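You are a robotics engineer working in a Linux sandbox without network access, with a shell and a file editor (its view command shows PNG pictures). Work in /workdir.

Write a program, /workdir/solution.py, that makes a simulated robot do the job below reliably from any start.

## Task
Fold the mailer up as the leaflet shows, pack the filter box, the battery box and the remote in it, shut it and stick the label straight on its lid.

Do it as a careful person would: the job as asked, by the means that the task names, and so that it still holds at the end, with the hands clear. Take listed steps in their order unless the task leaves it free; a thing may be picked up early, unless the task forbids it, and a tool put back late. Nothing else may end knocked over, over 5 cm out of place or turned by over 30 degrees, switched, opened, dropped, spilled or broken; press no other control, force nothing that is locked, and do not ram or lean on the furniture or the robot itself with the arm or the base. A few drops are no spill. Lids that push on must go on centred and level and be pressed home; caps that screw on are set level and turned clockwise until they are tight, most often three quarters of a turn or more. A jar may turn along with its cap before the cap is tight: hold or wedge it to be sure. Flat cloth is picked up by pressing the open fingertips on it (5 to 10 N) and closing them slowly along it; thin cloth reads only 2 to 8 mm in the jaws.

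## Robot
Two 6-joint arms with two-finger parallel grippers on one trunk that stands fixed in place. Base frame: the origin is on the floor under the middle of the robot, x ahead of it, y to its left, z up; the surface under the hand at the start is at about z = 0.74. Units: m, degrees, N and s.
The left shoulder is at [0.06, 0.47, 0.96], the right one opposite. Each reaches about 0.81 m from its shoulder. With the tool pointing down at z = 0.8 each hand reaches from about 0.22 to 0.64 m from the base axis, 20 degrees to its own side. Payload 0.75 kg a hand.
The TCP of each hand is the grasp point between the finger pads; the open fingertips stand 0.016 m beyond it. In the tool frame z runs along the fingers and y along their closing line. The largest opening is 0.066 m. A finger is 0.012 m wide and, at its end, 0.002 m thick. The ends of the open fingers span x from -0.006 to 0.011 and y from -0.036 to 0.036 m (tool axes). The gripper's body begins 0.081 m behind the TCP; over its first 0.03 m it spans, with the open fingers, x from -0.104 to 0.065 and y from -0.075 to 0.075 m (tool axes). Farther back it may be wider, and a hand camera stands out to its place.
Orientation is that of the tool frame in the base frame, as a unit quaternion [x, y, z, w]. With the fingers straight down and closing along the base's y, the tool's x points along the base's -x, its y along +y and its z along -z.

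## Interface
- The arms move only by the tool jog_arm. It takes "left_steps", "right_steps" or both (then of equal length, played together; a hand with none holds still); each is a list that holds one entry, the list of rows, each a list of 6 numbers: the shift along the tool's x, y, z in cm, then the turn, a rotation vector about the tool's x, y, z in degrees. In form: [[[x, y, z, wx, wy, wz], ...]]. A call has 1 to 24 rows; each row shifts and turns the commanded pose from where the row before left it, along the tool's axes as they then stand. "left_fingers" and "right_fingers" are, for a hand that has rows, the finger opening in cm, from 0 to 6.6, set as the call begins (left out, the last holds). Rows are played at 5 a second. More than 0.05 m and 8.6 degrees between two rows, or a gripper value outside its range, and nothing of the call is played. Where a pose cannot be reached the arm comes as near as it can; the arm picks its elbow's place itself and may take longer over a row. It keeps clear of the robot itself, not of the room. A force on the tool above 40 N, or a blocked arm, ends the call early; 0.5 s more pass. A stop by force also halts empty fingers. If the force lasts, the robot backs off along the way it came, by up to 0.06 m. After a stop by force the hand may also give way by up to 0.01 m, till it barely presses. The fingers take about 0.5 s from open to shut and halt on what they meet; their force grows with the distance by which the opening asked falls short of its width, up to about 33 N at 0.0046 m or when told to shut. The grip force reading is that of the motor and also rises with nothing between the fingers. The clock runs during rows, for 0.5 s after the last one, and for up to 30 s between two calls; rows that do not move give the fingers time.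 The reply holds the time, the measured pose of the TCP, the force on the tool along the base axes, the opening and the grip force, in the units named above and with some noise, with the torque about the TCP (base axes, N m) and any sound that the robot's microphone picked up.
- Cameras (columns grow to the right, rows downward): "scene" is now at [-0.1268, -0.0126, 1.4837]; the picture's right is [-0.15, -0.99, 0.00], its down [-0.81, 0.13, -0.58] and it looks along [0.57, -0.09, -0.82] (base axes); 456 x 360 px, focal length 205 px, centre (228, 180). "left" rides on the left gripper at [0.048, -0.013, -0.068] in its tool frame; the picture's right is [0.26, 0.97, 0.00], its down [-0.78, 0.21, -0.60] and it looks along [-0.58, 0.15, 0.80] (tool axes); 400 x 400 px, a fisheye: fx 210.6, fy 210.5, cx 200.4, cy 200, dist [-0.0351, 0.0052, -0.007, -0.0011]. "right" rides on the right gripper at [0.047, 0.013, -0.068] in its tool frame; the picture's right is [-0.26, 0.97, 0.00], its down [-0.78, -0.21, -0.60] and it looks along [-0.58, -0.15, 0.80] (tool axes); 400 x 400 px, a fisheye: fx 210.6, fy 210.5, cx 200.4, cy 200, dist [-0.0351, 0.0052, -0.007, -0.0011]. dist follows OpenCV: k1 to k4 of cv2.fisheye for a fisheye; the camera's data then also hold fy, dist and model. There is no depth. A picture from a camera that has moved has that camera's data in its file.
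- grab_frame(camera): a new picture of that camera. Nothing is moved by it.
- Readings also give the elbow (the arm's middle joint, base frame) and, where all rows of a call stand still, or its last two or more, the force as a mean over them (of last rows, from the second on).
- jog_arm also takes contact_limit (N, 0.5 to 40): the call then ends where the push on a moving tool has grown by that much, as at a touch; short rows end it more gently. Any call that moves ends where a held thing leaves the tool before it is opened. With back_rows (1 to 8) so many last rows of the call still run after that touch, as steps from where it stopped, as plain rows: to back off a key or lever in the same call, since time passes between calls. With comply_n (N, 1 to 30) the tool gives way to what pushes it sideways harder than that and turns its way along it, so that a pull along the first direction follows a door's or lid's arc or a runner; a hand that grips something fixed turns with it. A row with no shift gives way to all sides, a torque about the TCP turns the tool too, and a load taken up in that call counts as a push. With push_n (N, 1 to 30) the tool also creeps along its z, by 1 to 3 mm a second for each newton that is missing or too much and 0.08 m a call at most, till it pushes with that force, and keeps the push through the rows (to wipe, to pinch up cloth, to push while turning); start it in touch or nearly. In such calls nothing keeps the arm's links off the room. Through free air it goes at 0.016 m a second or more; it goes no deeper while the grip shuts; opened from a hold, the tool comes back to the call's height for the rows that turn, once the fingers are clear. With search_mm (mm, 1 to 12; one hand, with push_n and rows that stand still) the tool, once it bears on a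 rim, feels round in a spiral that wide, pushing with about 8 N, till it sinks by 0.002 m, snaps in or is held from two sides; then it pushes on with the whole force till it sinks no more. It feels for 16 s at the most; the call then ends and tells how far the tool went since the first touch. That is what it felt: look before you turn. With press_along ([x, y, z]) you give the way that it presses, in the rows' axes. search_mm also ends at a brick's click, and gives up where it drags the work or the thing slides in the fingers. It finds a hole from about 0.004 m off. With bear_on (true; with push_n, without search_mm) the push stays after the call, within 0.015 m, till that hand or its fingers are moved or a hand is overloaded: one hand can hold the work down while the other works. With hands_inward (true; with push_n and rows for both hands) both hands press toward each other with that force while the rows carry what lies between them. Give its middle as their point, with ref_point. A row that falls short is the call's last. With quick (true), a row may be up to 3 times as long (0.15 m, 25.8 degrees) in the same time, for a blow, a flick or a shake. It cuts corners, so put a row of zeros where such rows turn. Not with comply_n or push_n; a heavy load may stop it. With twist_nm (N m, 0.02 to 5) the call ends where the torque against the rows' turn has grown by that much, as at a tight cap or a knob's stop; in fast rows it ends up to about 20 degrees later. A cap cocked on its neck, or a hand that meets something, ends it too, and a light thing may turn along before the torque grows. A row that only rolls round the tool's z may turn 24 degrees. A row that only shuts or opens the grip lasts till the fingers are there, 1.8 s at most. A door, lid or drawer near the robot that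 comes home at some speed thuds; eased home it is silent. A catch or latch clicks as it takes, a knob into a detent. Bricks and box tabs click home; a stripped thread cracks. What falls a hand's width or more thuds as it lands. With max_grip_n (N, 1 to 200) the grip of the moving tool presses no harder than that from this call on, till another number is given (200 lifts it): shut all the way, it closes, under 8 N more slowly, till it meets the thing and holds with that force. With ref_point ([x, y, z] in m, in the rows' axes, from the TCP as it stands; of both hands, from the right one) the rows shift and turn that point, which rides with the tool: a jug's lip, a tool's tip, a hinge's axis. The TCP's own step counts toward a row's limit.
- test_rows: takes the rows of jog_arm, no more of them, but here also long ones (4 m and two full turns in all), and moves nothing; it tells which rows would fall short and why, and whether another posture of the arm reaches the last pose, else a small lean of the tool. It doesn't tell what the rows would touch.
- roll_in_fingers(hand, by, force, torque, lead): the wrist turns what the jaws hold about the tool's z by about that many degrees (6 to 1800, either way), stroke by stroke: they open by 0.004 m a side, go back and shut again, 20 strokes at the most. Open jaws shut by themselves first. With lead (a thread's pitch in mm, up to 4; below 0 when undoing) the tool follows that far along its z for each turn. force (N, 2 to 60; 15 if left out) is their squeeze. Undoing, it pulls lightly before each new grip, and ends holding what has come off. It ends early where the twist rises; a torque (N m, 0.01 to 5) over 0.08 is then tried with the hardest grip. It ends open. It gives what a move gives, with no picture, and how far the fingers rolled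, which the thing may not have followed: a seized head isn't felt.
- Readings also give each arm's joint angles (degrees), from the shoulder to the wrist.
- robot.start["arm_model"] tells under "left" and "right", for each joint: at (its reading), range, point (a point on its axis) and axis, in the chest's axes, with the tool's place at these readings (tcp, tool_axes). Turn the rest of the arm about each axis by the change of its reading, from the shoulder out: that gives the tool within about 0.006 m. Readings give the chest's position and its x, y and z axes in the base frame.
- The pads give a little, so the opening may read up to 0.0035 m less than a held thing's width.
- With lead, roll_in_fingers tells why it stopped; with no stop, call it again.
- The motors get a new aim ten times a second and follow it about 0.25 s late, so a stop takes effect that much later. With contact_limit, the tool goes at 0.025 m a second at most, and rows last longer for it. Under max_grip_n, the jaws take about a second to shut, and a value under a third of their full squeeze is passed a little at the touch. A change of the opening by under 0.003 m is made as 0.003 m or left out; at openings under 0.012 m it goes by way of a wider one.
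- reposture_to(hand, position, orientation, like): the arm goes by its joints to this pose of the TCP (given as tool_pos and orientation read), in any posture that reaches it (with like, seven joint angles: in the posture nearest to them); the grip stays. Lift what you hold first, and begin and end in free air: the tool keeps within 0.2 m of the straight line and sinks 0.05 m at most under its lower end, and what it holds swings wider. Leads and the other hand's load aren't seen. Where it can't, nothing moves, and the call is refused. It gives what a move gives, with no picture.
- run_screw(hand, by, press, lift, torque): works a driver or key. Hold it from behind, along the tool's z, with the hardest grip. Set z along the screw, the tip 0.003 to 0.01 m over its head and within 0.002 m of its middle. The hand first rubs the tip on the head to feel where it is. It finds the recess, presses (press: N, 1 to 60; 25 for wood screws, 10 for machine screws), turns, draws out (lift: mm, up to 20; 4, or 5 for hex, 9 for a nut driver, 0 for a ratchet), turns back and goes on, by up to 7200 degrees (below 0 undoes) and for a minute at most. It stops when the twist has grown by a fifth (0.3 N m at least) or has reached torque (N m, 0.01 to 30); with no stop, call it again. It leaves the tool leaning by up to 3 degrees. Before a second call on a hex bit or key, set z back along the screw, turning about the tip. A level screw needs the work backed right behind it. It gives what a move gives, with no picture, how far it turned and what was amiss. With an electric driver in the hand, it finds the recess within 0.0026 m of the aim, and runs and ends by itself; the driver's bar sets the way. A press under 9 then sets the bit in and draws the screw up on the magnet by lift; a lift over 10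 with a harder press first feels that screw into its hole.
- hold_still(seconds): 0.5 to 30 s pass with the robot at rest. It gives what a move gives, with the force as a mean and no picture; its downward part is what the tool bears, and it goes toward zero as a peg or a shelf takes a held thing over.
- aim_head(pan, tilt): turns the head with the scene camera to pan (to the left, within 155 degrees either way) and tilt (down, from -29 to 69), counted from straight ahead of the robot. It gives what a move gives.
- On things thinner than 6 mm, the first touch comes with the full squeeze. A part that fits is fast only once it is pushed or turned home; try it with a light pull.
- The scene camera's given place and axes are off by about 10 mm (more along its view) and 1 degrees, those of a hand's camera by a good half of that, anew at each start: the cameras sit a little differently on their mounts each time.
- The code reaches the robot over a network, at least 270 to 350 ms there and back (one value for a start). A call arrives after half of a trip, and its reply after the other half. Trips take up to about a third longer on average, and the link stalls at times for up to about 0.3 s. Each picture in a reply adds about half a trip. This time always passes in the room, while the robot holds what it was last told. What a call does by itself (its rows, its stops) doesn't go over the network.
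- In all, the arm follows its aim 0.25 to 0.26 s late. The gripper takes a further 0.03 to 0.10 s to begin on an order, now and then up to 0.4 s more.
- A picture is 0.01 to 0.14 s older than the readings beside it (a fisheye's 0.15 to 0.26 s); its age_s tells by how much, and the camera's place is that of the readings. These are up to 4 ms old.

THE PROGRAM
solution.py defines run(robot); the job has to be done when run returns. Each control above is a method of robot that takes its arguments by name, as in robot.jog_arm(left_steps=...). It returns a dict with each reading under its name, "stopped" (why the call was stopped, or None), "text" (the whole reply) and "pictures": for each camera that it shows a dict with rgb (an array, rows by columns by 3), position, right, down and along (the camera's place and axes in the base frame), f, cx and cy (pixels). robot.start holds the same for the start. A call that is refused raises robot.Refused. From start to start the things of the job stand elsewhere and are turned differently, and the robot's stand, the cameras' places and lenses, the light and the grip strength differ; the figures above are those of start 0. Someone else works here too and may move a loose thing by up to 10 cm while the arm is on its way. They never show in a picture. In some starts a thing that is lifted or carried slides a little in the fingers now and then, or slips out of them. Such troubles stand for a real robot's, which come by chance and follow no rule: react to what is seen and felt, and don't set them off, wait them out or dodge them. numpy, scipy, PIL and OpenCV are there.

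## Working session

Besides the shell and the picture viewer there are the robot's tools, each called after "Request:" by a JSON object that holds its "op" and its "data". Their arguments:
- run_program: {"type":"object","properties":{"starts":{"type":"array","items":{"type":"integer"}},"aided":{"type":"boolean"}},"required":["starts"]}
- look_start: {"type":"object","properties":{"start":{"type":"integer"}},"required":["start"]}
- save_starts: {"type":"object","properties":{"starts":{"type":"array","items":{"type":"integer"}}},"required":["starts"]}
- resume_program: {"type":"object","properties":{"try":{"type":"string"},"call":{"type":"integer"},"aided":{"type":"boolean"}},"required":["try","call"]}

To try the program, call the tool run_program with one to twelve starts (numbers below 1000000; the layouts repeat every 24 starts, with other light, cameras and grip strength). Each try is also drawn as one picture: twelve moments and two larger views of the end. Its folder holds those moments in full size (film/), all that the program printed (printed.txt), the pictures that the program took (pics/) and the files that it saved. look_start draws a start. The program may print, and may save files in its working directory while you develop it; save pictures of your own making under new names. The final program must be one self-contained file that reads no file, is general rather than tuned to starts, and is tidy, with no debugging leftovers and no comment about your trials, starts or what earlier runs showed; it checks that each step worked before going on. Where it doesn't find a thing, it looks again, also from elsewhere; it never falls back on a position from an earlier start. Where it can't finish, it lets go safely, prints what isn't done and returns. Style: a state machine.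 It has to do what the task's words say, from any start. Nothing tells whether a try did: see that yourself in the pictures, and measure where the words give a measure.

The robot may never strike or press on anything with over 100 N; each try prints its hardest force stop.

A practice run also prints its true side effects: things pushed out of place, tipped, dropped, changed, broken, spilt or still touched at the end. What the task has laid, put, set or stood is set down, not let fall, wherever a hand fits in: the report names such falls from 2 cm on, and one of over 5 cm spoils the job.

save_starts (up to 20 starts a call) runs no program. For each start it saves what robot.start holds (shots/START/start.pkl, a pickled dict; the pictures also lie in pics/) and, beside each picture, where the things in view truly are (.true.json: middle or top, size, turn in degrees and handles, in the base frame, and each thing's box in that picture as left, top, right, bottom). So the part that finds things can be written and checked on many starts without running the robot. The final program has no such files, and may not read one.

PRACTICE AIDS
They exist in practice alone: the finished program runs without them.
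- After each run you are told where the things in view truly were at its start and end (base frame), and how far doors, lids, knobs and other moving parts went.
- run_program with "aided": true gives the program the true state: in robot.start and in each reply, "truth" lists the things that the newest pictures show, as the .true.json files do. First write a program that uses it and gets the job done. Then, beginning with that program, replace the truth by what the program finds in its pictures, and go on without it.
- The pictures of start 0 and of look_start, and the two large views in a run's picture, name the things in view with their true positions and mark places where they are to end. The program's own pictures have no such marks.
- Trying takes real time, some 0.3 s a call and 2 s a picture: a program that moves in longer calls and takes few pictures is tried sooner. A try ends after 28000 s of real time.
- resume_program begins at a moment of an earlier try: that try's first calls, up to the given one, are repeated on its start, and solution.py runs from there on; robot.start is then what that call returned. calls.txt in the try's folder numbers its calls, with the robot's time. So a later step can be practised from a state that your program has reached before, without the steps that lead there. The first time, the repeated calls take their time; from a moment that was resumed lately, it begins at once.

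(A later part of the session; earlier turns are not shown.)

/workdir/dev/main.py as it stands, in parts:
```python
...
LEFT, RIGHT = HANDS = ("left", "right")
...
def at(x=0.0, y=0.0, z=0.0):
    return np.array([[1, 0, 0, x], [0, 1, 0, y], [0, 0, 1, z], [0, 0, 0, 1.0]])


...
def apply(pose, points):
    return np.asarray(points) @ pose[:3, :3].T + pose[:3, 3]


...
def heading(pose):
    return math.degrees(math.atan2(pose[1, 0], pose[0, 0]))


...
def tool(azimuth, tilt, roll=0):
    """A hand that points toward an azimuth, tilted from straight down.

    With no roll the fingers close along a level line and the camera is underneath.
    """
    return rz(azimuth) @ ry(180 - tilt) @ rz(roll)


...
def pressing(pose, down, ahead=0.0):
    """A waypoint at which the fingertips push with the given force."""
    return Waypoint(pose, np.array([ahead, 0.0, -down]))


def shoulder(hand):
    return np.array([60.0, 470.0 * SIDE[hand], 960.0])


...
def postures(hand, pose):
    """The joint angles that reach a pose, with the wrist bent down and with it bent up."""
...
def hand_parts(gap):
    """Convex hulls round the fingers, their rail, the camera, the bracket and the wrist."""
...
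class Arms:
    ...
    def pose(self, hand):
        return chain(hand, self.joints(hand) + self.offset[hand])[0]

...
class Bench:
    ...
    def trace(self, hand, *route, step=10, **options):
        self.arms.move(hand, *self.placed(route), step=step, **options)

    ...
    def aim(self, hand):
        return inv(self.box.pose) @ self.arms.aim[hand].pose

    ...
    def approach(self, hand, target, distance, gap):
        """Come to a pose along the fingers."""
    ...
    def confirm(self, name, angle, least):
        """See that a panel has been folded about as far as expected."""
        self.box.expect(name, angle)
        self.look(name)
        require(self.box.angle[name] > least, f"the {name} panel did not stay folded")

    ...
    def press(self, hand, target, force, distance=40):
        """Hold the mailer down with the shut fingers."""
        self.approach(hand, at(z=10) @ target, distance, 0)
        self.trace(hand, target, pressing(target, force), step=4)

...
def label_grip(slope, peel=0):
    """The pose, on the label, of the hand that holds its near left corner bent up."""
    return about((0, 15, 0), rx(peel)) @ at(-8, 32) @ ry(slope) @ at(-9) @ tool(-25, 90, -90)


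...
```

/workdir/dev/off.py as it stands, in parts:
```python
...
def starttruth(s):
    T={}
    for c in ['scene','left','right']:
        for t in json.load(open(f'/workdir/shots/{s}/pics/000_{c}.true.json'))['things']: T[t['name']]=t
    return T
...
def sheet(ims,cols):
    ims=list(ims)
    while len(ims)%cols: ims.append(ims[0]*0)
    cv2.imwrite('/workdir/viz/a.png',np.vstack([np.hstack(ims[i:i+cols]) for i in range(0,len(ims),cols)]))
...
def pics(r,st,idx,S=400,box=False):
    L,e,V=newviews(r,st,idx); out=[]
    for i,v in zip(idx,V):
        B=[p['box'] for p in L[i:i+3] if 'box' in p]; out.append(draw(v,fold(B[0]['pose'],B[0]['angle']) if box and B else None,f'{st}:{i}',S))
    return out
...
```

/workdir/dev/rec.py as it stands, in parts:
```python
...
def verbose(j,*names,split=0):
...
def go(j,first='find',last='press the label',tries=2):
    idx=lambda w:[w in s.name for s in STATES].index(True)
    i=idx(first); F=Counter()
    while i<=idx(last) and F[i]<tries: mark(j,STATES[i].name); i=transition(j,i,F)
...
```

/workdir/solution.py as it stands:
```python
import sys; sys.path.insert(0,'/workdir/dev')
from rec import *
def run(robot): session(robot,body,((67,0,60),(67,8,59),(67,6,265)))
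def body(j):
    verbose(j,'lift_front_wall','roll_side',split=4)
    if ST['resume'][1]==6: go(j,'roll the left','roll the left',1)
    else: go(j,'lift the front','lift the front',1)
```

Request:
{"op": "resume_program", "data": {"try": "067_start0", "call": 60, "aided": true}}

```text
start 0: the program ran to its end; ended at 244 s after 63 calls; force stops 0; side effects: none; picture: runs/068_start0/film.png
truly, at the start (base frame, m): mailer middle [0.353, 0.044, 0.741], turned -59.0 degrees; filter box middle [0.408, 0.331, 0.756], turned -89.0 degrees; mailer inside top [0.357, 0.046, 0.743], turned -59.0 degrees; battery box middle [0.488, 0.332, 0.756], turned -82.0 degrees; remote middle [0.331, 0.33, 0.756], turned -95.0 degrees; label middle [0.371, -0.388, 0.815], turned -54.0 degrees; mailer front wall middle [0.283, 0.002, 0.741], turned to 0.0 degrees (shut 90.0, open 0.0); mailer right front ear middle [0.339, -0.09, 0.741], turned to -0.0 degrees (shut 90.0, open 0.0); mailer right outer wall middle [0.415, -0.059, 0.741], turned to -0.0 degrees (shut 90.0, open 0.0); mailer left front ear middle [0.228, 0.095, 0.741], turned to -0.0 degrees (shut 90.0, open 0.0); mailer left back ear middle [0.368, 0.179, 0.741], turned to 0.0 degrees (shut 90.0, open 0.0); mailer right wall top middle [0.433, -0.088, 0.741], turned to -0.0 degrees (shut 90.0, open 0.0); mailer left wall top middle [0.274, 0.177, 0.741], turned to -0.0 degrees (shut 90.0, open 0.0); mailer left lid wing middle [0.443, 0.215, 0.741], turned to 0.0 degrees (shut 90.0, open 0.0); mailer left inner wall middle [0.256, 0.206, 0.741], turned to -0.0 degrees (shut 90.0, open 0.0); mailer left outer wall middle [0.292, 0.147, 0.741], turned to -0.0 degrees (shut 90.0, open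 0.0)
truly, at the end (base frame, m): mailer middle [0.403, -0.013, 0.742], turned -83.0 degrees; filter box middle [0.408, 0.331, 0.756], turned -89.0 degrees; mailer inside top [0.407, -0.013, 0.743], turned -83.0 degrees; remote middle [0.331, 0.33, 0.756], turned -95.0 degrees; label middle [0.371, -0.388, 0.815], turned -54.0 degrees; mailer left inner wall middle [0.381, 0.174, 0.742], turned to -0.0 degrees (shut 90.0, open 0.0); mailer left wall top middle [0.385, 0.14, 0.742], turned to 0.0 degrees (shut 90.0, open 0.0); label feeder middle [0.41, -0.36, 0.777], turned -54.0 degrees; mailer right inner wall middle [0.426, -0.201, 0.742], turned to -0.0 degrees (shut 90.0, open 0.0); mailer right front ear middle [0.335, -0.13, 0.742], turned to 0.0 degrees (shut 90.0, open 0.0); mailer right wall top middle [0.422, -0.167, 0.742], turned to 0.0 degrees (shut 90.0, open 0.0); mailer left outer wall middle [0.389, 0.106, 0.742], turned to 0.0 degrees (shut 90.0, open 0.0); order board middle [0.403, 0.331, 0.744], turned -89.0 degrees; mailer left front ear middle [0.309, 0.084, 0.742], turned to 0.1 degrees (shut 90.0, open 0.0); mailer right outer wall middle [0.417, -0.132, 0.742], turned to 0.0 degrees (shut 90.0, open 0.0); mailer left back ear middle [0.471, 0.103, 0.742], turned to 0.0 degrees (shut 90.0, open 0.0)
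truly, parts that move: mailer front wall turns from 90 (shut) to 0 (open) degrees: 0 at the start, 0 to 8.1 on the way, 0 at the end; mailer right front ear turns from 90 (shut) to 0 (open) degrees: -0 at the start, -0 to -0 on the way, 0 at the end; mailer right outer wall turns from 90 (shut) to 0 (open) degrees: -0 at the start, -0 to -0 on the way, 0 at the end; mailer left front ear turns from 90 (shut) to 0 (open) degrees: -0 at the start, -0 to 0.1 on the way, 0.1 at the end; mailer left back ear turns from 90 (shut) to 0 (open) degrees: 0 at the start, 0 to 0 on the way, 0 at the end; mailer right wall top turns from 90 (shut) to 0 (open) degrees: -0 at the start, -0 to -0 on the way, 0 at the end; mailer left wall top turns from 90 (shut) to 0 (open) degrees: -0 at the start, -0 to -0 on the way, 0 at the end; mailer left lid wing turns from 90 (shut) to 0 (open) degrees: 0 at the start, 0 to 0 on the way, 0 at the end
```

Request:
{"op": "resume_program", "data": {"try": "067_start6", "call": 265, "aided": true}}

```text
start 6: the program ran to its end; ended at 711 s after 84 calls; force stops 0; side effects: none; picture: runs/069_start6/film.png
truly, at the start (base frame, m): mailer middle [0.328, -0.081, 0.741], turned -72.0 degrees; filter box middle [0.369, 0.25, 0.756], turned 72.0 degrees; mailer inside top [0.331, -0.08, 0.743], turned -72.0 degrees; battery box middle [0.293, 0.276, 0.756], turned 78.0 degrees; remote middle [0.441, 0.225, 0.756], turned 65.0 degrees; label middle [0.323, -0.501, 0.815], turned -80.0 degrees; mailer left inner wall middle [0.271, 0.099, 0.741], turned to -0.0 degrees (shut 90.0, open 0.0); mailer left wall top middle [0.281, 0.067, 0.741], turned to -0.0 degrees (shut 90.0, open 0.0); order board middle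 [0.373, 0.248, 0.744], turned 71.0 degrees; mailer left outer wall middle [0.291, 0.034, 0.741], turned to -0.0 degrees (shut 90.0, open 0.0); mailer left back ear middle [0.373, 0.046, 0.741], turned to 0.0 degrees (shut 90.0, open 0.0); mailer front wall middle [0.249, -0.106, 0.741], turned to 0.0 degrees (shut 90.0, open 0.0); mailer left lid wing middle [0.454, 0.064, 0.741], turned to 0.0 degrees (shut 90.0, open 0.0); mailer left front ear middle [0.217, -0.003, 0.741], turned to -0.0 degrees (shut 90.0, open 0.0); mailer right front ear middle [0.282, -0.208, 0.741], turned to -0.0 degrees (shut 90.0, open 0.0); mailer right outer wall middle [0.364, -0.195, 0.741], turned to -0.0 degrees (shut 90.0, open 0.0)
truly, at the end (base frame, m): mailer middle [0.355, 0.015, 0.741], turned -91.0 degrees; filter box middle [0.369, 0.25, 0.756], turned 72.0 degrees; mailer inside top [0.359, 0.015, 0.743], turned -91.0 degrees; battery box middle [0.293, 0.276, 0.756], turned 78.0 degrees; remote middle [0.441, 0.225, 0.756], turned 65.0 degrees; label middle [0.323, -0.501, 0.815], turned -80.0 degrees; mailer left lid wing middle [0.423, 0.115, 0.853], turned to 0.1 degrees (shut 90.0, open 0.0); mailer right lid wing middle [0.421, -0.085, 0.853], turned to 1.1 degrees (shut 90.0, open 0.0); mailer left wall top middle [0.356, 0.143, 0.793], turned to 57.2 degrees (shut 90.0, open 0.0); mailer left inner wall middle [0.356, 0.114, 0.81], turned to 45.7 degrees (shut 90.0, open 0.0); order board middle [0.373, 0.248, 0.744], turned 71.0 degrees; mailer right inner wall middle [0.353, -0.173, 0.744], turned to 1.2 degrees (shut 90.0, open 0.0); mailer right back ear middle [0.41, -0.093, 0.771], turned to -1.1 degrees (shut 90.0, open 0.0); mailer left outer wall middle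 [0.356, 0.124, 0.766], turned to 50.4 degrees (shut 90.0, open 0.0); mailer right wall top middle [0.353, -0.14, 0.742], turned to 1.2 degrees (shut 90.0, open 0.0); mailer left back ear middle [0.389, 0.1, 0.775], turned to 89.1 degrees (shut 90.0, open 0.0)
truly, parts that move: mailer left inner wall turns from 90 (shut) to 0 (open) degrees: -0 at the start, -0 to 82.2 on the way, 45.7 at the end; mailer left wall top turns from 90 (shut) to 0 (open) degrees: -0 at the start, -0 to 98.1 on the way, 57.2 at the end; mailer left outer wall turns from 90 (shut) to 0 (open) degrees: -0 at the start, -0 to 90.7 on the way, 50.4 at the end; mailer left back ear turns from 90 (shut) to 0 (open) degrees: 0 at the start, -22.4 to 172 on the way, 89.1 at the end; mailer front wall turns from 90 (shut) to 0 (open) degrees: 0 at the start, 0 to 144.6 on the way, 85.9 at the end; mailer left lid wing turns from 90 (shut) to 0 (open) degrees: 0 at the start, 0 to 0.1 on the way, 0.1 at the end; mailer left front ear turns from 90 (shut) to 0 (open) degrees: -0 at the start, -33.9 to 172 on the way, 88.7 at the end; mailer right front ear turns from 90 (shut) to 0 (open) degrees: -0 at the start, -22.4 to 0.1 on the way, -9.5 at the end
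```

```bash
cd /workdir; for d in runs/06[89]_start*; do echo "## $d"; cat $d/out.txt; done
```

```text
## runs/068_start0
== lift the front wall call 60 t156
2 lift_front_wall/press/approach (399,-16,3) a98 e(6,-2,-1)
4  .lift_f:1325 l[16 0 2] d[ 0.7 0.1 -0.5] g0.0 F15 r[ 20 -221 188] d[ 1.2 -0.6 -0.7] g66.0 F5 box(6,-2,-1,t0)
7 lift_front_wall/approach (398,-15,4) a97 e(5,-1,-0)
9  .lift_f:1327 l[17 -1 2] d[ 0.7 0.3 -0.6] g0.0 F14 r[-89 -31 1] d[-1.4 -0.8 -1.4] g66.0 F16 box(5,-1,-0,t0)
11  .lift_f:1327 l[17 -1 2] d[ 0.7 0.3 -0.6] g0.0 F15 r[-88 -29 1] d[-0.7 0.5 -1.2] g66.0 F8 box(5,-1,-0,t0)
13  .lift_f:1327 l[17 -1 2] d[ 0.7 0.4 -0.6] g0.0 F14 r[-82 -30 0] d[-2.5 -0.6 -1.5] g66.0 F17 box(5,-1,-0,t0)
15  .lift_f:1327 l[20 1 2] d[ 4. 2.6 -0.3] g0.0 F14 r[-73 -34 1] d[ 1.8 -3.8 -1.3] g66.0 F19 box(-4,-2,-2,t0)
17  .lift_f:1329 l[20 1 2] d[ 4.3 2.9 -0.6] g0.0 F15 r[-71 -34 5] d[ 1.3 -4.3 -4.8] g66.0 F13 front=4 box(-4,-3,-2,t0)
19  .lift_f:1329 l[21 2 2] d[ 4.6 3.1 -0.6] g0.0 F15 r[-70 -34 9] d[-1.4 -4.4 -7.5] g66.0 F15 front=8 box(-4,-3,-2,t0)
21  .lift_f:1329 l[21 2 2] d[ 5.1 3.5 -0.5] g0.0 F14 r[-55 -37 21] d[10.5 -6. -1.7] g66.0 F9 front=0 box(-6,-3,-3,t0)
23  .lift_f:1329 l[21 2 2] d[ 5.1 3.5 -0.6] g0.0 F14 r[-53 -38 24] d[ 9.5 -7.3 -5.1] g66.0 F9 box(-6,-3,-3,t0)
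25  .lift_f:1329 l[21 2 2] d[ 5.1 3.5 -0.6] g0.0 F15 r[-51 -37 29] d[ 7.8 -6.9 -6.2] g66.0 F8 box(-6,-3,-3,t0)
27  .lift_f:1329 l[21 2 2] d[ 5.1 3.5 -0.6] g0.0 F15 r[-48 -37 33] d[ 6. -7.1 -6.8] g66.0 F8 box(-6,-3,-3,t0)
29  .lift_f:1329 l[21 2 2] d[ 5.1 3.5 -0.6] g0.0 F15 r[-46 -37 36] d[ 5.8 -6.7 -6.1] g66.0 F10 box(-6,-3,-3,t0)
   gaps 0.0 66.0 d [ 5  4 -1] [ 7 -6 -5]
31  .lift_f:1332 l[21 2 2] d[ 5.1 3.5 -0.6] g0.0 F15 r[-60 -31 51] d[-1.8 -1.5 -1.3] g66.0 F18 box(-6,-3,-3,t0)
33  .lift_f:1332 l[21 2 2] d[ 5. 3.5 -0.6] g0.0 F14 r[-75 -30 70] d[-1.2 -0.3 -1.1] g66.0 F17 box(-6,-3,-3,t0)
36 lift_front_wall/confirm (408,-13,7) a95 e(4,-1,-0) front=0[23]
== end call 123 t244
## runs/069_start6
== roll the left wall in call 265 t606
2 roll_side/hold/approach (364,-61,-1) a96 e(4,-4,-0) front=86 back=77 lfe=101[98] lbe=90[99] lo=51 lt=42[48] li=17[10] rfe=-10
4  .roll_s:1453 r[ 81 -48 119] d[ 0.1 0.1 -0.1] g2.0 F12 back=75 box(4,-3,-0,t0)
   right gap 2.0
6  .roll_s:1453 r[ 52 -48 122] d[ 2. -0.1 -0.1] g2.0 F14 back=89 lid=2 box(4,-3,-0,t0)
9 roll_side/hold (365,-62,-1) a98 e(5,-4,-0) back=89
11  .roll_s:1453 r[ 48 26 122] d[ 0.1 -0.3 -0.4] g2.0 F11 box(7,-76,-2,t0)
14 roll_side/slide (364,10,0) a99 e(6,-4,-1)
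17 roll_side/approach (363,10,0) a98 e(5,-4,-1)
19  .roll_s:1456 l[ -1 137 83] d[-0.8 -0.1 -0.6] g58.3 F12 lo=53 lt=47 box(5,-4,-1,t0)
21  .roll_s:1456 l[ 0 112 57] d[-0.5 -0.8 1.3] g58.3 F12 lo=58 lt=78 li=31 box(5,-4,-1,t0)
23  .roll_s:1456 l[ 0 97 56] d[-0.4 -0.1 0. ] g58.3 F13 lo=71 lt=76 box(5,-4,-1,t0)
25  .roll_s:1456 l[-1 85 59] d[-0.7 1.3 0.5] g58.3 F13 lo=83 lt=70 li=28 box(5,-4,-1,t0)
27  .roll_s:1456 l[ 0 69 58] d[0. 0.9 0.6] g58.3 F12 lo=90 lt=67 li=26 box(5,-4,-1,t0)
29  .roll_s:1462 l[ 0 68 52] d[-0.1 0.1 1.2] g58.3 F13 lt=74 li=28 box(5,-4,-1,t0)
31  .roll_s:1462 l[ 0 68 46] d[ 0.1 -0.9 1.1] g58.3 F14 lt=80 li=30 box(5,-4,-1,t0)
33  .roll_s:1462 l[ 0 69 43] d[ 0. -1.5 3.9] g53.4 F14 li=37 box(5,-4,-1,t0)
35  .roll_s:1462 l[ 0 71 36] d[ 0.1 -0.8 3.1] g50.5 F12 lfe=95 lt=88 li=40 box(5,-4,-1,t0)
37  .roll_s:1462 l[-1 72 29] d[-0.9 -1.2 1.8] g45.5 F13 lo=89 lt=98 box(5,-4,-1,t0)
39  .roll_s:1462 l[-2 74 24] d[-1.6 -2.6 2.7] g39.7 F14 li=47 box(5,-5,-1,t0)
41  .roll_s:1462 l[-2 75 19] d[-2. -3.3 2.5] g31.0 F13 li=57 box(4,-5,-1,t0)
43  .roll_s:1462 l[ 0 77 19] d[-0.2 -4.5 6. ] g24.1 F15 li=65 box(3,-4,-1,t0)
45  .roll_s:1462 l[ 0 78 19] d[-0. -6.9 9. ] g22.0 F19 lfe=90 lt=87 li=78 box(3,-4,-1,t0)
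47  .roll_s:1464 l[ 0 79 19] d[ 0.1 -5.9 8.7] g19.7 F17 lt=84 li=82 box(3,-4,-1,t0)
   left gap 19.7
Trying to roll the left wall in: the left inner wall slipped away.
50  (360,11,-1) a98 e(5,-4,-0) back=88[83] lo=50 lt=57[46] li=46[56]
== end call 349 t709
```

```bash
cd /workdir; cp keep/src_067/7_job.py src/7_job.py
dev/mr "(67,0,60),(67,8,59),(67,6,265)" <<'E'
verbose(j,'lift_front_wall','roll_side',split=2)
go(j,'lift the front','lift the front',1)
E
dev/py <<'E'
sheet(pics(69,6,[26,36,40,44,27,37,41,45],400),4)
E
```

```text
(no output)
```

View /workdir/viz/a.png

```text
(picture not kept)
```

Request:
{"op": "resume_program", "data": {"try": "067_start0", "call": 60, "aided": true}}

```text
start 0: the program ran to its end; ended at 231 s after 41 calls; force stops 0; side effects: none; picture: runs/070_start0/film.png
truly, at the start (base frame, m): mailer middle [0.353, 0.044, 0.741], turned -59.0 degrees; filter box middle [0.408, 0.331, 0.756], turned -89.0 degrees; mailer inside top [0.357, 0.046, 0.743], turned -59.0 degrees; battery box middle [0.488, 0.332, 0.756], turned -82.0 degrees; remote middle [0.331, 0.33, 0.756], turned -95.0 degrees; label middle [0.371, -0.388, 0.815], turned -54.0 degrees; mailer front wall middle [0.283, 0.002, 0.741], turned to 0.0 degrees (shut 90.0, open 0.0); mailer right front ear middle [0.339, -0.09, 0.741], turned to -0.0 degrees (shut 90.0, open 0.0); mailer right outer wall middle [0.415, -0.059, 0.741], turned to -0.0 degrees (shut 90.0, open 0.0); mailer left front ear middle [0.228, 0.095, 0.741], turned to -0.0 degrees (shut 90.0, open 0.0); mailer left back ear middle [0.368, 0.179, 0.741], turned to 0.0 degrees (shut 90.0, open 0.0); mailer right wall top middle [0.433, -0.088, 0.741], turned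 to -0.0 degrees (shut 90.0, open 0.0); mailer left wall top middle [0.274, 0.177, 0.741], turned to -0.0 degrees (shut 90.0, open 0.0); mailer left lid wing middle [0.443, 0.215, 0.741], turned to 0.0 degrees (shut 90.0, open 0.0); mailer left inner wall middle [0.256, 0.206, 0.741], turned to -0.0 degrees (shut 90.0, open 0.0); mailer left outer wall middle [0.292, 0.147, 0.741], turned to -0.0 degrees (shut 90.0, open 0.0)
truly, at the end (base frame, m): mailer middle [0.42, -0.011, 0.742], turned -85.0 degrees; filter box middle [0.408, 0.331, 0.756], turned -89.0 degrees; mailer inside top [0.424, -0.011, 0.743], turned -85.0 degrees; battery box middle [0.488, 0.332, 0.756], turned -82.0 degrees; remote middle [0.331, 0.33, 0.756], turned -95.0 degrees; label middle [0.371, -0.388, 0.815], turned -54.0 degrees; label feeder middle [0.41, -0.36, 0.777], turned -54.0 degrees; mailer right inner wall middle [0.436, -0.199, 0.742], turned to -0.0 degrees (shut 90.0, open 0.0); mailer left inner wall middle [0.405, 0.177, 0.742], turned to 0.0 degrees (shut 90.0, open 0.0); mailer left wall top middle [0.407, 0.143, 0.742], turned to 0.0 degrees (shut 90.0, open 0.0); mailer right wall top middle [0.433, -0.166, 0.742], turned to 0.0 degrees (shut 90.0, open 0.0); mailer left outer wall middle [0.41, 0.108, 0.742], turned to -0.0 degrees (shut 90.0, open 0.0); mailer right outer wall middle [0.431, -0.131, 0.742], turned to -0.0 degrees (shut 90.0, open 0.0); order board middle [0.403, 0.331, 0.744], turned -89.0 degrees; mailer left back ear middle [0.493, 0.103, 0.742], turned to 0.0 degrees (shut 90.0, open 0.0); mailer right front ear middle [0.348, -0.125, 0.742], turned to 0.0 degrees (shut 90.0, open 0.0)
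truly, parts that move: mailer front wall turns from 90 (shut) to 0 (open) degrees: 0 at the start, -0.2 to 0 on the way, -0.2 at the end; mailer right front ear turns from 90 (shut) to 0 (open) degrees: -0 at the start, -0 to -0 on the way, 0 at the end; mailer right outer wall turns from 90 (shut) to 0 (open) degrees: -0 at the start, -0 to -0 on the way, -0 at the end; mailer left front ear turns from 90 (shut) to 0 (open) degrees: -0 at the start, -0 to -0 on the way, 0 at the end; mailer left back ear turns from 90 (shut) to 0 (open) degrees: 0 at the start, 0 to 0 on the way, 0 at the end; mailer right wall top turns from 90 (shut) to 0 (open) degrees: -0 at the start, -0 to -0 on the way, 0 at the end; mailer left wall top turns from 90 (shut) to 0 (open) degrees: -0 at the start, -0 to -0 on the way, 0 at the end; mailer left lid wing turns from 90 (shut) to 0 (open) degrees: 0 at the start, 0 to 0 on the way, 0 at the end
```

```bash
cd /workdir; dev/o
```

```text
## 070_start0
== lift the front wall call 60 t156
2 lift_front_wall/approach (398,-16,4) a98 e(5,-2,-0)
5 lift_front_wall/approach (398,-15,4) a97 e(5,-1,-0)
7  .lift_f:1331 l[-19 60 25] d[ 0.2 -2.2 -2.4] g0.0 F5 r[-87 -72 1] d[-0.4 -0.3 -1.1] g66.0 F13 box(5,-1,-0,t0)
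9  .lift_f:1331 l[-19 60 25] d[ 0.2 -2.1 -2.7] g0.0 F4 r[-87 -73 1] d[-0.5 -1.1 -1.2] g66.0 F15 box(5,-1,-0,t0)
11  .lift_f:1331 l[-19 60 25] d[ 0.5 -2.3 -2.7] g0.0 F5 r[-76 -75 1] d[ 1.7 -2.5 -0.9] g66.0 F10 box(-0,-1,-0,t0)
13  .lift_f:1335 l[-24 60 25] d[ 0.4 -2.3 -2.9] g0.0 F4 r[-80 -74 -1] d[ 0.9 -2.3 -0.6] g66.0 F18 box(4,-1,-0,t0)
15  .lift_f:1335 l[-24 60 24] d[ 0.4 -2.2 -3.2] g0.0 F4 r[-80 -75 -1] d[ 1.1 -2.5 -1.1] g66.0 F17 box(4,-1,-1,t0)
17  .lift_f:1336 l[-25 60 24] d[-0. -2.1 -3.6] g0.0 F4 r[-82 -73 -1] d[-0.6 -0.8 -0.7] g34.2 F14 box(-11,-5,-1,t0)
   right gap 34.2
Trying to lift the front wall: the fingers missed the front edge.
20  (427,-12,5) a95 e(7,-1,-0) front=-0[69]
== end call 101 t229
```

```bash
cd /workdir
dev/ed <<'E'
sub("presser = at(-20, y + 135, 2.5) @ tool(-90, 45, -90)\n\n        def at_edge","\n        def at_edge")
sub("y = np.clip(-90 - self.box.pose[1, 3], -72, -35)\n        \n","y = np.clip(-90 - self.box.pose[1, 3], -72, -35)\n\n")
sub("tool(0, 3 - angle, 90)","tool(0, 2 - angle, 90)")
sub("        self.approach(LEFT, at(z=25) @ presser, 30, 0)\n","        self.press(LEFT, at(-20, y + 85, 2.5) @ tool(-90, 45, -90), 12)\n")
sub("        self.trace(LEFT, at(z=5) @ presser, presser, pressing(presser, 8), step=4)\n","")
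sub("""        self.trace(LEFT, presser, at(z=40) @ presser)
        self.confirm("front", 18, 12)""","""        self.trace(LEFT, self.aim(LEFT), at(0, 50, 40) @ self.aim(LEFT))
        self.confirm("front", 18, 12)""")
sub("np.interp(angle, (0, 30, 90), (43, 42, 53)), max(16 - angle / 5, 0)","np.interp(angle, (0, 30, 60, 90), (43, 47, 55, 46)), max(16 - angle / 4, 0)")
E
dev/mr <<'E'
go(j,'find','lift the front wall')
E
python dev/dry2.py '[0,8,21]'
dev/mr "(67,0,60),(67,8,59),(67,6,265)" <<'E'
verbose(j,'lift_front_wall','roll_side',split=4)
if ST['resume'][1]==6: go(j,'roll the left','roll the left',1)
else: go(j,'lift the front','lift the front',1)
E
```

```text
(no output)
```

Request:
{"op": "resume_program", "data": {"try": "067_start0", "call": 60, "aided": true}}

```text
start 0: the program ran to its end; ended at 247 s after 68 calls; force stops 0; side effects: none; picture: runs/071_start0/film.png
truly, at the start (base frame, m): mailer middle [0.353, 0.044, 0.741], turned -59.0 degrees; filter box middle [0.408, 0.331, 0.756], turned -89.0 degrees; mailer inside top [0.357, 0.046, 0.743], turned -59.0 degrees; battery box middle [0.488, 0.332, 0.756], turned -82.0 degrees; remote middle [0.331, 0.33, 0.756], turned -95.0 degrees; label middle [0.371, -0.388, 0.815], turned -54.0 degrees; mailer front wall middle [0.283, 0.002, 0.741], turned to 0.0 degrees (shut 90.0, open 0.0); mailer right front ear middle [0.339, -0.09, 0.741], turned to -0.0 degrees (shut 90.0, open 0.0); mailer right outer wall middle [0.415, -0.059, 0.741], turned to -0.0 degrees (shut 90.0, open 0.0); mailer left front ear middle [0.228, 0.095, 0.741], turned to -0.0 degrees (shut 90.0, open 0.0); mailer left back ear middle [0.368, 0.179, 0.741], turned to 0.0 degrees (shut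 90.0, open 0.0); mailer right wall top middle [0.433, -0.088, 0.741], turned to -0.0 degrees (shut 90.0, open 0.0); mailer left wall top middle [0.274, 0.177, 0.741], turned to -0.0 degrees (shut 90.0, open 0.0); mailer left lid wing middle [0.443, 0.215, 0.741], turned to 0.0 degrees (shut 90.0, open 0.0); mailer left inner wall middle [0.256, 0.206, 0.741], turned to -0.0 degrees (shut 90.0, open 0.0); mailer left outer wall middle [0.292, 0.147, 0.741], turned to -0.0 degrees (shut 90.0, open 0.0)
truly, at the end (base frame, m): mailer middle [0.395, -0.013, 0.742], turned -85.0 degrees; filter box middle [0.408, 0.331, 0.756], turned -89.0 degrees; mailer inside top [0.399, -0.012, 0.743], turned -85.0 degrees; remote middle [0.331, 0.33, 0.756], turned -95.0 degrees; label middle [0.371, -0.388, 0.815], turned -54.0 degrees; mailer left inner wall middle [0.379, 0.175, 0.742], turned to -0.0 degrees (shut 90.0, open 0.0); mailer left wall top middle [0.382, 0.141, 0.742], turned to 0.0 degrees (shut 90.0, open 0.0); mailer right inner wall middle [0.412, -0.201, 0.742], turned to -0.0 degrees (shut 90.0, open 0.0); mailer right front ear middle [0.325, -0.127, 0.752], turned to 0.0 degrees (shut 90.0, open 0.0); label feeder middle [0.41, -0.36, 0.777], turned -54.0 degrees; mailer right wall top middle [0.409, -0.167, 0.742], turned to 0.0 degrees (shut 90.0, open 0.0); mailer left front ear middle [0.306, 0.087, 0.752], turned to 0.0 degrees (shut 90.0, open 0.0); mailer left outer wall middle [0.385, 0.107, 0.742], turned to 0.1 degrees (shut 90.0, open 0.0); order board middle [0.403, 0.331, 0.744], turned -89.0 degrees; mailer right outer wall middle [0.406, -0.132, 0.742], turned to 0.0 degrees (shut 90.0, open 0.0); mailer left back ear middle [0.467, 0.101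, 0.742], turned to 0.0 degrees (shut 90.0, open 0.0)
truly, parts that move: mailer front wall turns from 90 (shut) to 0 (open) degrees: 0 at the start, 0 to 47.8 on the way, 21 at the end; mailer right front ear turns from 90 (shut) to 0 (open) degrees: -0 at the start, -0 to -0 on the way, 0 at the end; mailer right outer wall turns from 90 (shut) to 0 (open) degrees: -0 at the start, -0 to -0 on the way, 0 at the end; mailer left front ear turns from 90 (shut) to 0 (open) degrees: -0 at the start, -0 to -0 on the way, 0 at the end; mailer left back ear turns from 90 (shut) to 0 (open) degrees: 0 at the start, 0 to 0 on the way, 0 at the end; mailer right wall top turns from 90 (shut) to 0 (open) degrees: -0 at the start, -0 to -0 on the way, 0 at the end; mailer left wall top turns from 90 (shut) to 0 (open) degrees: -0 at the start, -0 to -0 on the way, 0 at the end; mailer left lid wing turns from 90 (shut) to 0 (open) degrees: 0 at the start, 0 to 0 on the way, 0 at the end
```

Request:
{"op": "resume_program", "data": {"try": "067_start6", "call": 265, "aided": true}}

```text
start 6: the program ran to its end; ended at 721 s after 107 calls; force stops 0; side effects: spares mailer lid is still touched; picture: runs/072_start6/film.png
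truly, at the start (base frame, m): mailer middle [0.328, -0.081, 0.741], turned -72.0 degrees; filter box middle [0.369, 0.25, 0.756], turned 72.0 degrees; mailer inside top [0.331, -0.08, 0.743], turned -72.0 degrees; battery box middle [0.293, 0.276, 0.756], turned 78.0 degrees; remote middle [0.441, 0.225, 0.756], turned 65.0 degrees; label middle [0.323, -0.501, 0.815], turned -80.0 degrees; mailer left inner wall middle [0.271, 0.099, 0.741], turned to -0.0 degrees (shut 90.0, open 0.0); mailer left wall top middle [0.281, 0.067, 0.741], turned to -0.0 degrees (shut 90.0, open 0.0); order board middle [0.373, 0.248, 0.744], turned 71.0 degrees; mailer left outer wall middle [0.291, 0.034, 0.741], turned to -0.0 degrees (shut 90.0, open 0.0); mailer left back ear middle [0.373, 0.046, 0.741], turned to 0.0 degrees (shut 90.0, open 0.0); mailer front wall middle [0.249, -0.106, 0.741], turned to 0.0 degrees (shut 90.0, open 0.0); mailer left lid wing middle [0.454, 0.064, 0.741], turned to 0.0 degrees (shut 90.0, open 0.0); mailer left front ear middle [0.217, -0.003, 0.741], turned to -0.0 degrees (shut 90.0, open 0.0); mailer right front ear middle [0.282, -0.208, 0.741], turned to -0.0 degrees (shut 90.0, open 0.0); mailer right outer wall middle [0.364, -0.195, 0.741], turned to -0.0 degrees (shut 90.0, open 0.0)
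truly, at the end (base frame, m): mailer middle [0.359, 0.013, 0.742], turned -88.0 degrees; filter box middle [0.369, 0.25, 0.756], turned 72.0 degrees; mailer inside top [0.363, 0.014, 0.743], turned -88.0 degrees; battery box middle [0.293, 0.276, 0.756], turned 78.0 degrees; remote middle [0.441, 0.225, 0.756], turned 65.0 degrees; label middle [0.323, -0.501, 0.815], turned -80.0 degrees; mailer right lid wing middle [0.414, -0.085, 0.854], turned to 1.1 degrees (shut 90.0, open 0.0); mailer lid middle [0.411, 0.015, 0.854], turned to 1.9 degrees (shut 90.0, open 0.0); mailer tuck flap middle [0.41, 0.015, 0.932], turned to -0.0 degrees (shut 90.0, open 0.0); mailer right back ear middle [0.415, -0.093, 0.772], turned to -1.1 degrees (shut 90.0, open 0.0); mailer back wall middle [0.411, 0.015, 0.773], turned to 88.8 degrees (shut 90.0, open 0.0); mailer right outer wall middle [0.362, -0.107, 0.742], turned to 0.3 degrees (shut 90.0, open 0.0); mailer right front ear middle [0.306, -0.095, 0.771], turned to -9.4 degrees (shut 90.0, open 0.0); mailer front wall middle [0.307, 0.012, 0.773], turned to 88.5 degrees (shut 90.0, open 0.0); mailer left lid wing middle [0.408, 0.115, 0.854], turned to 0.1 degrees (shut 90.0, open 0.0); mailer right wall top middle [0.363, -0.141, 0.742], turned to 1.2 degrees (shut 90.0, open 0.0)
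truly, parts that move: mailer left inner wall turns from 90 (shut) to 0 (open) degrees: -0 at the start, -0 to 108.3 on the way, 96.8 at the end; mailer left wall top turns from 90 (shut) to 0 (open) degrees: -0 at the start, -0 to 98 on the way, 82.5 at the end; mailer left outer wall turns from 90 (shut) to 0 (open) degrees: -0 at the start, -0 to 90.4 on the way, 89.6 at the end; mailer left back ear turns from 90 (shut) to 0 (open) degrees: 0 at the start, 0 to 90.2 on the way, 89.9 at the end; mailer front wall turns from 90 (shut) to 0 (open) degrees: 0 at the start, 0 to 89.7 on the way, 88.5 at the end; mailer left lid wing turns from 90 (shut) to 0 (open) degrees: 0 at the start, 0 to 0.1 on the way, 0.1 at the end; mailer left front ear turns from 90 (shut) to 0 (open) degrees: -0 at the start, -0 to 102.5 on the way, 90 at the end; mailer right front ear turns from 90 (shut) to 0 (open) degrees: -0 at the start, -9.5 to -0 on the way, -9.4 at the end
```

```bash
cd /workdir; cat runs/071_start0/out.txt; tail -n 28 runs/072_start6/out.txt
```

```text
== lift the front wall call 60 t156
2 lift_front_wall/press/approach (398,-16,4) a98 e(5,-2,-0)
4  .lift_f:1328 l[-19 13 2] d[ 0.9 0.3 -0.3] g0.0 F8 r[ 20 -221 188] d[ 1.3 -0.6 -0.9] g66.0 F6 box(5,-2,-0,t0)
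7 lift_front_wall/approach (398,-15,4) a96 e(5,-1,-0)
9  .lift_f:1330 l[-19 13 2] d[ 0.8 0.3 -0.3] g0.0 F9 r[-86 -72 2] d[-0.2 -0.2 -0.4] g66.0 F9 box(5,-1,-0,t0)
11  .lift_f:1330 l[-19 13 2] d[ 0.8 0.4 -0.3] g0.0 F10 r[-87 -72 1] d[-0.4 -0.4 -1.2] g65.7 F13 box(5,-1,-0,t0)
13  .lift_f:1330 l[-18 13 2] d[ 1.1 1.2 -0.5] g0.0 F10 r[-80 -73 1] d[-2.6 -1. -1.1] g66.0 F18 box(4,-2,-0,t0)
15  .lift_f:1334 l[-19 14 2] d[ 1.2 1.3 -0.5] g0.0 F10 r[-81 -74 -1] d[ 0.5 -2.1 -1.5] g66.0 F15 box(5,-2,-0,t0)
17  .lift_f:1334 l[-19 14 2] d[ 1.3 1.4 -0.5] g0.0 F9 r[-80 -74 -1] d[ 0.9 -2.3 -1.5] g66.0 F20 box(5,-2,-0,t0)
19  .lift_f:1335 l[-19 14 2] d[ 1.6 1.6 -0.5] g0.0 F9 r[-84 -74 -1] d[-2.7 -2. -1.2] g56.4 F11 box(4,-2,-1,t0)
   right gap 56.4
21  .lift_f:1336 l[-19 14 2] d[ 1.6 1.6 -0.5] g0.0 F9 r[-83 -74 6] d[-2.4 -2.1 -1.4] g55.8 F25 front=12 box(4,-2,-1,t0)
23  .lift_f:1336 l[-19 14 2] d[ 1.9 1.4 -0.6] g0.0 F9 r[-81 -74 13] d[-2.1 -2.1 -1.3] g55.8 F26 front=24 box(4,-2,-1,t0)
25  .lift_f:1336 l[-19 14 2] d[ 1.9 1.4 -0.6] g0.0 F9 r[-77 -74 19] d[-1.8 -2.4 -1.3] g55.8 F27 front=36 box(4,-2,-1,t0)
27  .lift_f:1336 l[-19 14 2] d[ 2. 1.5 -0.7] g0.0 F10 r[-73 -74 24] d[-1.5 -2.4 -1.3] g55.5 F35 front=48 box(4,-3,-1,t0)
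29  .lift_f:1337 l[-19 14 2] d[ 2.1 1.5 -0.6] g0.0 F11 r[-71 -71 26] d[-0.2 0.7 0.8] g66.0 F6 front=21 box(4,-3,-1,t0)
31  .lift_f:1337 l[-19 14 2] d[ 2. 1.6 -0.6] g0.0 F10 r[-72 -73 43] d[-1.3 -1.5 -1.2] g66.0 F18 box(4,-3,-1,t0)
33  .lift_f:1337 l[-19 14 2] d[ 2. 1.6 -0.5] g0.0 F10 r[-83 -72 63] d[-2.3 -0.5 -1.5] g66.0 F18 box(4,-3,-1,t0)
35  .lift_f:1338 l[-21 11 3] d[-0.3 -1.4 0.9] g0.0 F6 r[-82 -73 64] d[-1.7 -0.8 -0.7] g66.0 F15 box(4,-2,-1,t0)
37  .lift_f:1338 l[-21 62 40] d[-0.4 0.1 -2.4] g0.0 F16 r[-83 -73 64] d[-1.9 -0.8 -0.3] g66.0 F13 box(4,-2,-1,t0)
40 lift_front_wall/confirm (400,-14,5) a96 e(5,-1,-0) front=21
== end call 128 t247
21  .roll_s:1462 l[ 0 112 57] d[ 0.2 -0.7 0.9] g58.3 F12 lo=58 lt=79 li=31 box(5,-4,-0,t0)
23  .roll_s:1462 l[ 0 97 56] d[ 0.1 0.1 -0.3] g58.3 F12 lo=72 lt=76 box(5,-4,-0,t0)
25  .roll_s:1462 l[ 0 84 58] d[0.1 1.1 0.2] g58.3 F13 lo=83 lt=70 li=28 box(5,-4,-0,t0)
27  .roll_s:1462 l[ 1 68 58] d[0.5 0.3 0.9] g58.3 F14 lo=90 lt=67 li=26 box(5,-4,-0,t0)
29  .roll_s:1468 l[ 0 67 52] d[0.4 0.2 1.6] g61.2 F13 lt=74 li=28 box(5,-4,-0,t0)
31  .roll_s:1468 l[ 0 67 44] d[0.1 0.1 0.9] g61.2 F13 lt=80 li=30 box(5,-4,-0,t0)
33  .roll_s:1468 l[ 0 68 40] d[-0.2 -0.4 2.7] g57.4 F14 li=37 box(5,-4,-0,t0)
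35  .roll_s:1468 l[ 0 69 32] d[-0.4 -0.3 1.9] g54.5 F13 lfe=96 lt=93 box(5,-4,-0,t0)
37  .roll_s:1468 l[-1 70 25] d[-0.5 -1.6 2.1] g49.6 F14 lo=89 lt=98 li=40 box(5,-4,-0,t0)
39  .roll_s:1468 l[-1 72 18] d[-1.3 -2.7 2.5] g43.5 F14 li=49 box(5,-4,-0,t0)
41  .roll_s:1468 l[-1 75 16] d[-1. -3.1 1.2] g31.9 F14 li=58 box(4,-4,-0,t0)
43  .roll_s:1468 l[-2 80 16] d[-2.2 -1.9 0.9] g22.6 F14 lt=89 li=76 box(5,-6,-0,t0)
45  .roll_s:1468 l[-2 84 17] d[-2.2 -1.1 -0.2] g13.3 F16 lfe=90 lt=70 li=108 box(5,-6,-0,t0)
47  .roll_s:1470 l[-2 85 17] d[-1.8 0.4 -0.1] g8.4 F16 lt=80 li=101 box(4,-5,-0,t0)
   left gap 8.4
   ! roll_side heard: click
49  .roll_s:1476 l[-1 84 11] d[-0.5 -1.3 -0.6] g16.5 F10 front=88 li=99 box(4,-5,-0,t0)
51  .roll_s:1476 l[ 1 84 11] d[ 0.5 -1.4 -0.7] g16.5 F12 box(4,-5,-0,t0)
53  .roll_s:1476 l[ 0 85 25] d[-0.3 0.1 -3.4] g16.5 F9 box(4,-5,-0,t0)
55  .roll_s:1480 l[-1 86 26] d[-0.5 0.9 -2.2] g8.7 F17 lt=82 box(5,-5,-0,t0)
   left gap 8.7
57  .roll_s:1481 l[-1 86 26] d[-0.7 1.1 -1.8] g8.7 F4 box(5,-5,-0,t0)
59  .roll_s:1481 l[ 2 85 21] d[ 2. -0.1 8.5] g9.3 F22 lo=90 box(4,-4,-0,t0)
61  .roll_s:1482 l[ 2 84 19] d[ 1.8 -0.7 7.3] g8.7 F16 box(4,-4,-1,t0)
63  .roll_s:1482 l[ 2 84 19] d[ 2.1 -1.1 7.2] g8.7 F25 box(3,-3,-1,t0)
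65  .roll_s:1482 l[ 2 84 19] d[ 2.3 -1.3 7. ] g8.7 F16 box(3,-3,-1,t0)
68 roll_side (365,9,1) a98 e(6,-4,-1) front=88 lfe=90 lbe=90 lo=90 lt=82 li=97
== end call 372 t720
```

```bash
cd /workdir; sed -n '/== peel/,$p' runs/067_start6/out.txt | cut -c1-260; dev/py <<'E'
for s in range(24):
    T=starttruth(s); t=T['label']; P=at(*(1000*np.array(t['centre'])))@rz(t['yaw']+90)
    o=f"{s} {P[:2,3].round()} {heading(P):.0f}"
    g=label_grip(60)
    for name,X in (('look',P@at(z=30)@g@at(z=-40)),('under',P@at(-12,0,-10)@g@at(z=-25)),('grip',P@g),('peel',P@at(z=35)@label_grip(75,24))):
        q=postures(RIGHT,X)[0]; C=apply(X,np.vstack([h.points for h in hand_parts(30)])); 
        o+=f" | {name} e{q[2]:.0f} w{q[4]:.0f} r{norm(C[:,:2]-shoulder(RIGHT)[:2],axis=1).min():.0f}"
    print(o)
E
```

```text
== peel the label off call 749 t1530
274 peel_label/find/search label q1.76 e[ 0 -2  0] -0 tilt0 moved[-2  2  0  0  0  0]
275 peel_label label q0.66 e[ 2 -2  0] -1 tilt0 moved[2 0 0 0 0 0]
   ! peel_label right hand out of reach, approached as far as the arm can: row 9 (row 9: the arm would meet the robot's body; short by 0.006 m and 0.0 degrees)
277  .peel_l:1632 r[-310 -302 104] d[-0.5 0.2 0. ] g29.9 front=89 back=91 box(4,-4,-1,t0) label[ 323 -501 815] -80.0 t0
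Trying to peel the label off: an arm was stopped: out of reach.
280  (362,-41,35) a95 e(4,-4,-1)
== peel the label off call 769 t1567
282 peel_label/find/search label q1.85 e[ 0 -2  0] -0 tilt0 moved[-2  2  0  0  0  0]
283 peel_label label q0.70 e[ 1 -2  0] -1 tilt0 moved[1 0 0 0 0 0]
   ! peel_label right hand out of reach, approached as far as the arm can: row 9 (row 9: the arm would meet the robot's body; short by 0.006 m and 0.0 degrees)
285  .peel_l:1632 r[-310 -301 102] d[-0. -0.4 -0.5] g29.9 box(4,-4,-1,t0) label[ 323 -501 815] -80.0 t0
Trying to peel the label off: an arm was stopped: out of reach.
288  (362,-41,35) a95 e(4,-4,-1)
== end call 789 t1604
0 [ 371. -388.] 36 | look e153 w34 r133 | under e158 w28 r128 | grip e154 w27 r151 | peel e137 w37 r195
1 [ 379. -392.] 27 | look e148 w41 r160 | under e153 w34 r153 | grip e149 w31 r173 | peel e135 w37 r209
2 [ 389. -322.] 14 | look e127 w56 r245 | under e131 w49 r237 | grip e129 w46 r251 | peel e125 w41 r252
3 [ 335. -422.] -2 | look e140 w60 r181 | under e144 w51 r173 | grip e143 w48 r181 | peel e141 w39 r174
4 [ 300. -369.] -8 | look e130 w69 r203 | under e135 w61 r195 | grip e135 w57 r202 | peel e140 w43 r185
5 [ 306. -354.] 0 | look e132 w67 r205 | under e136 w58 r196 | grip e136 w54 r205 | peel e139 w42 r186
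6 [ 323. -501.] 10 | look e159 w47 r95 | under e164 w37 r90 | grip e162 w33 r109 | peel e147 w37 r143
7 [ 373. -392.] -1 | look e131 w60 r226 | under e135 w52 r218 | grip e133 w49 r227 | peel e132 w40 r220
8 [ 322. -478.] 9 | look e156 w51 r104 | under e161 w41 r98 | grip e159 w37 r118 | peel e147 w37 r144
9 [ 328. -378.] 18 | look e146 w54 r152 | under e151 w46 r144 | grip e149 w42 r159 | peel e142 w38 r168
10 [ 375. -331.] -32 | look e97 w84 r328 | under e101 w76 r320 | grip e103 w73 r317 | peel e117 w52 r286
11 [ 311. -388.] 34 | look e158 w48 r96 | under e164 w38 r90 | grip e161 w34 r110 | peel e147 w37 r143
12 [ 323. -321.] 15 | look e134 w60 r208 | under e139 w52 r199 | grip e137 w49 r208 | peel e136 w40 r200
13 [ 340. -462.] -16 | look e136 w63 r197 | under e140 w54 r189 | grip e139 w51 r197 | peel e139 w40 r182
14 [ 325. -332.] -17 | look e115 w76 r264 | under e119 w68 r256 | grip e120 w65 r257 | peel e129 w47 r233
15 [ 318. -374.] 9 | look e140 w60 r176 | under e145 w51 r168 | grip e144 w48 r177 | peel e141 w39 r170
16 [ 335. -388.] 10 | look e142 w57 r172 | under e146 w48 r163 | grip e145 w45 r175 | peel e140 w38 r176
17 [ 379. -434.] -4 | look e134 w57 r211 | under e138 w49 r203 | grip e137 w46 r215 | peel e133 w39 r213
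18 [ 317. -408.] 7 | look e145 w59 r154 | under e150 w49 r145 | grip e148 w46 r155 | peel e144 w39 r154
19 [ 388. -356.] -6 | look e119 w65 r275 | under e123 w58 r266 | grip e122 w55 r275 | peel e124 w43 r258
20 [ 359. -431.] -18 | look e127 w66 r232 | under e131 w58 r224 | grip e131 w55 r233 | peel e134 w42 r215
21 [ 323. -404.] -35 | look e118 w77 r246 | under e121 w69 r239 | grip e123 w66 r237 | peel e134 w48 r208
22 [ 338. -363.] -18 | look e119 w73 r253 | under e123 w65 r245 | grip e123 w62 r249 | peel e131 w46 r229
23 [ 402. -360.] 37 | look e146 w33 r172 | under e150 w28 r167 | grip e146 w26 r191 | peel e129 w38 r234
```

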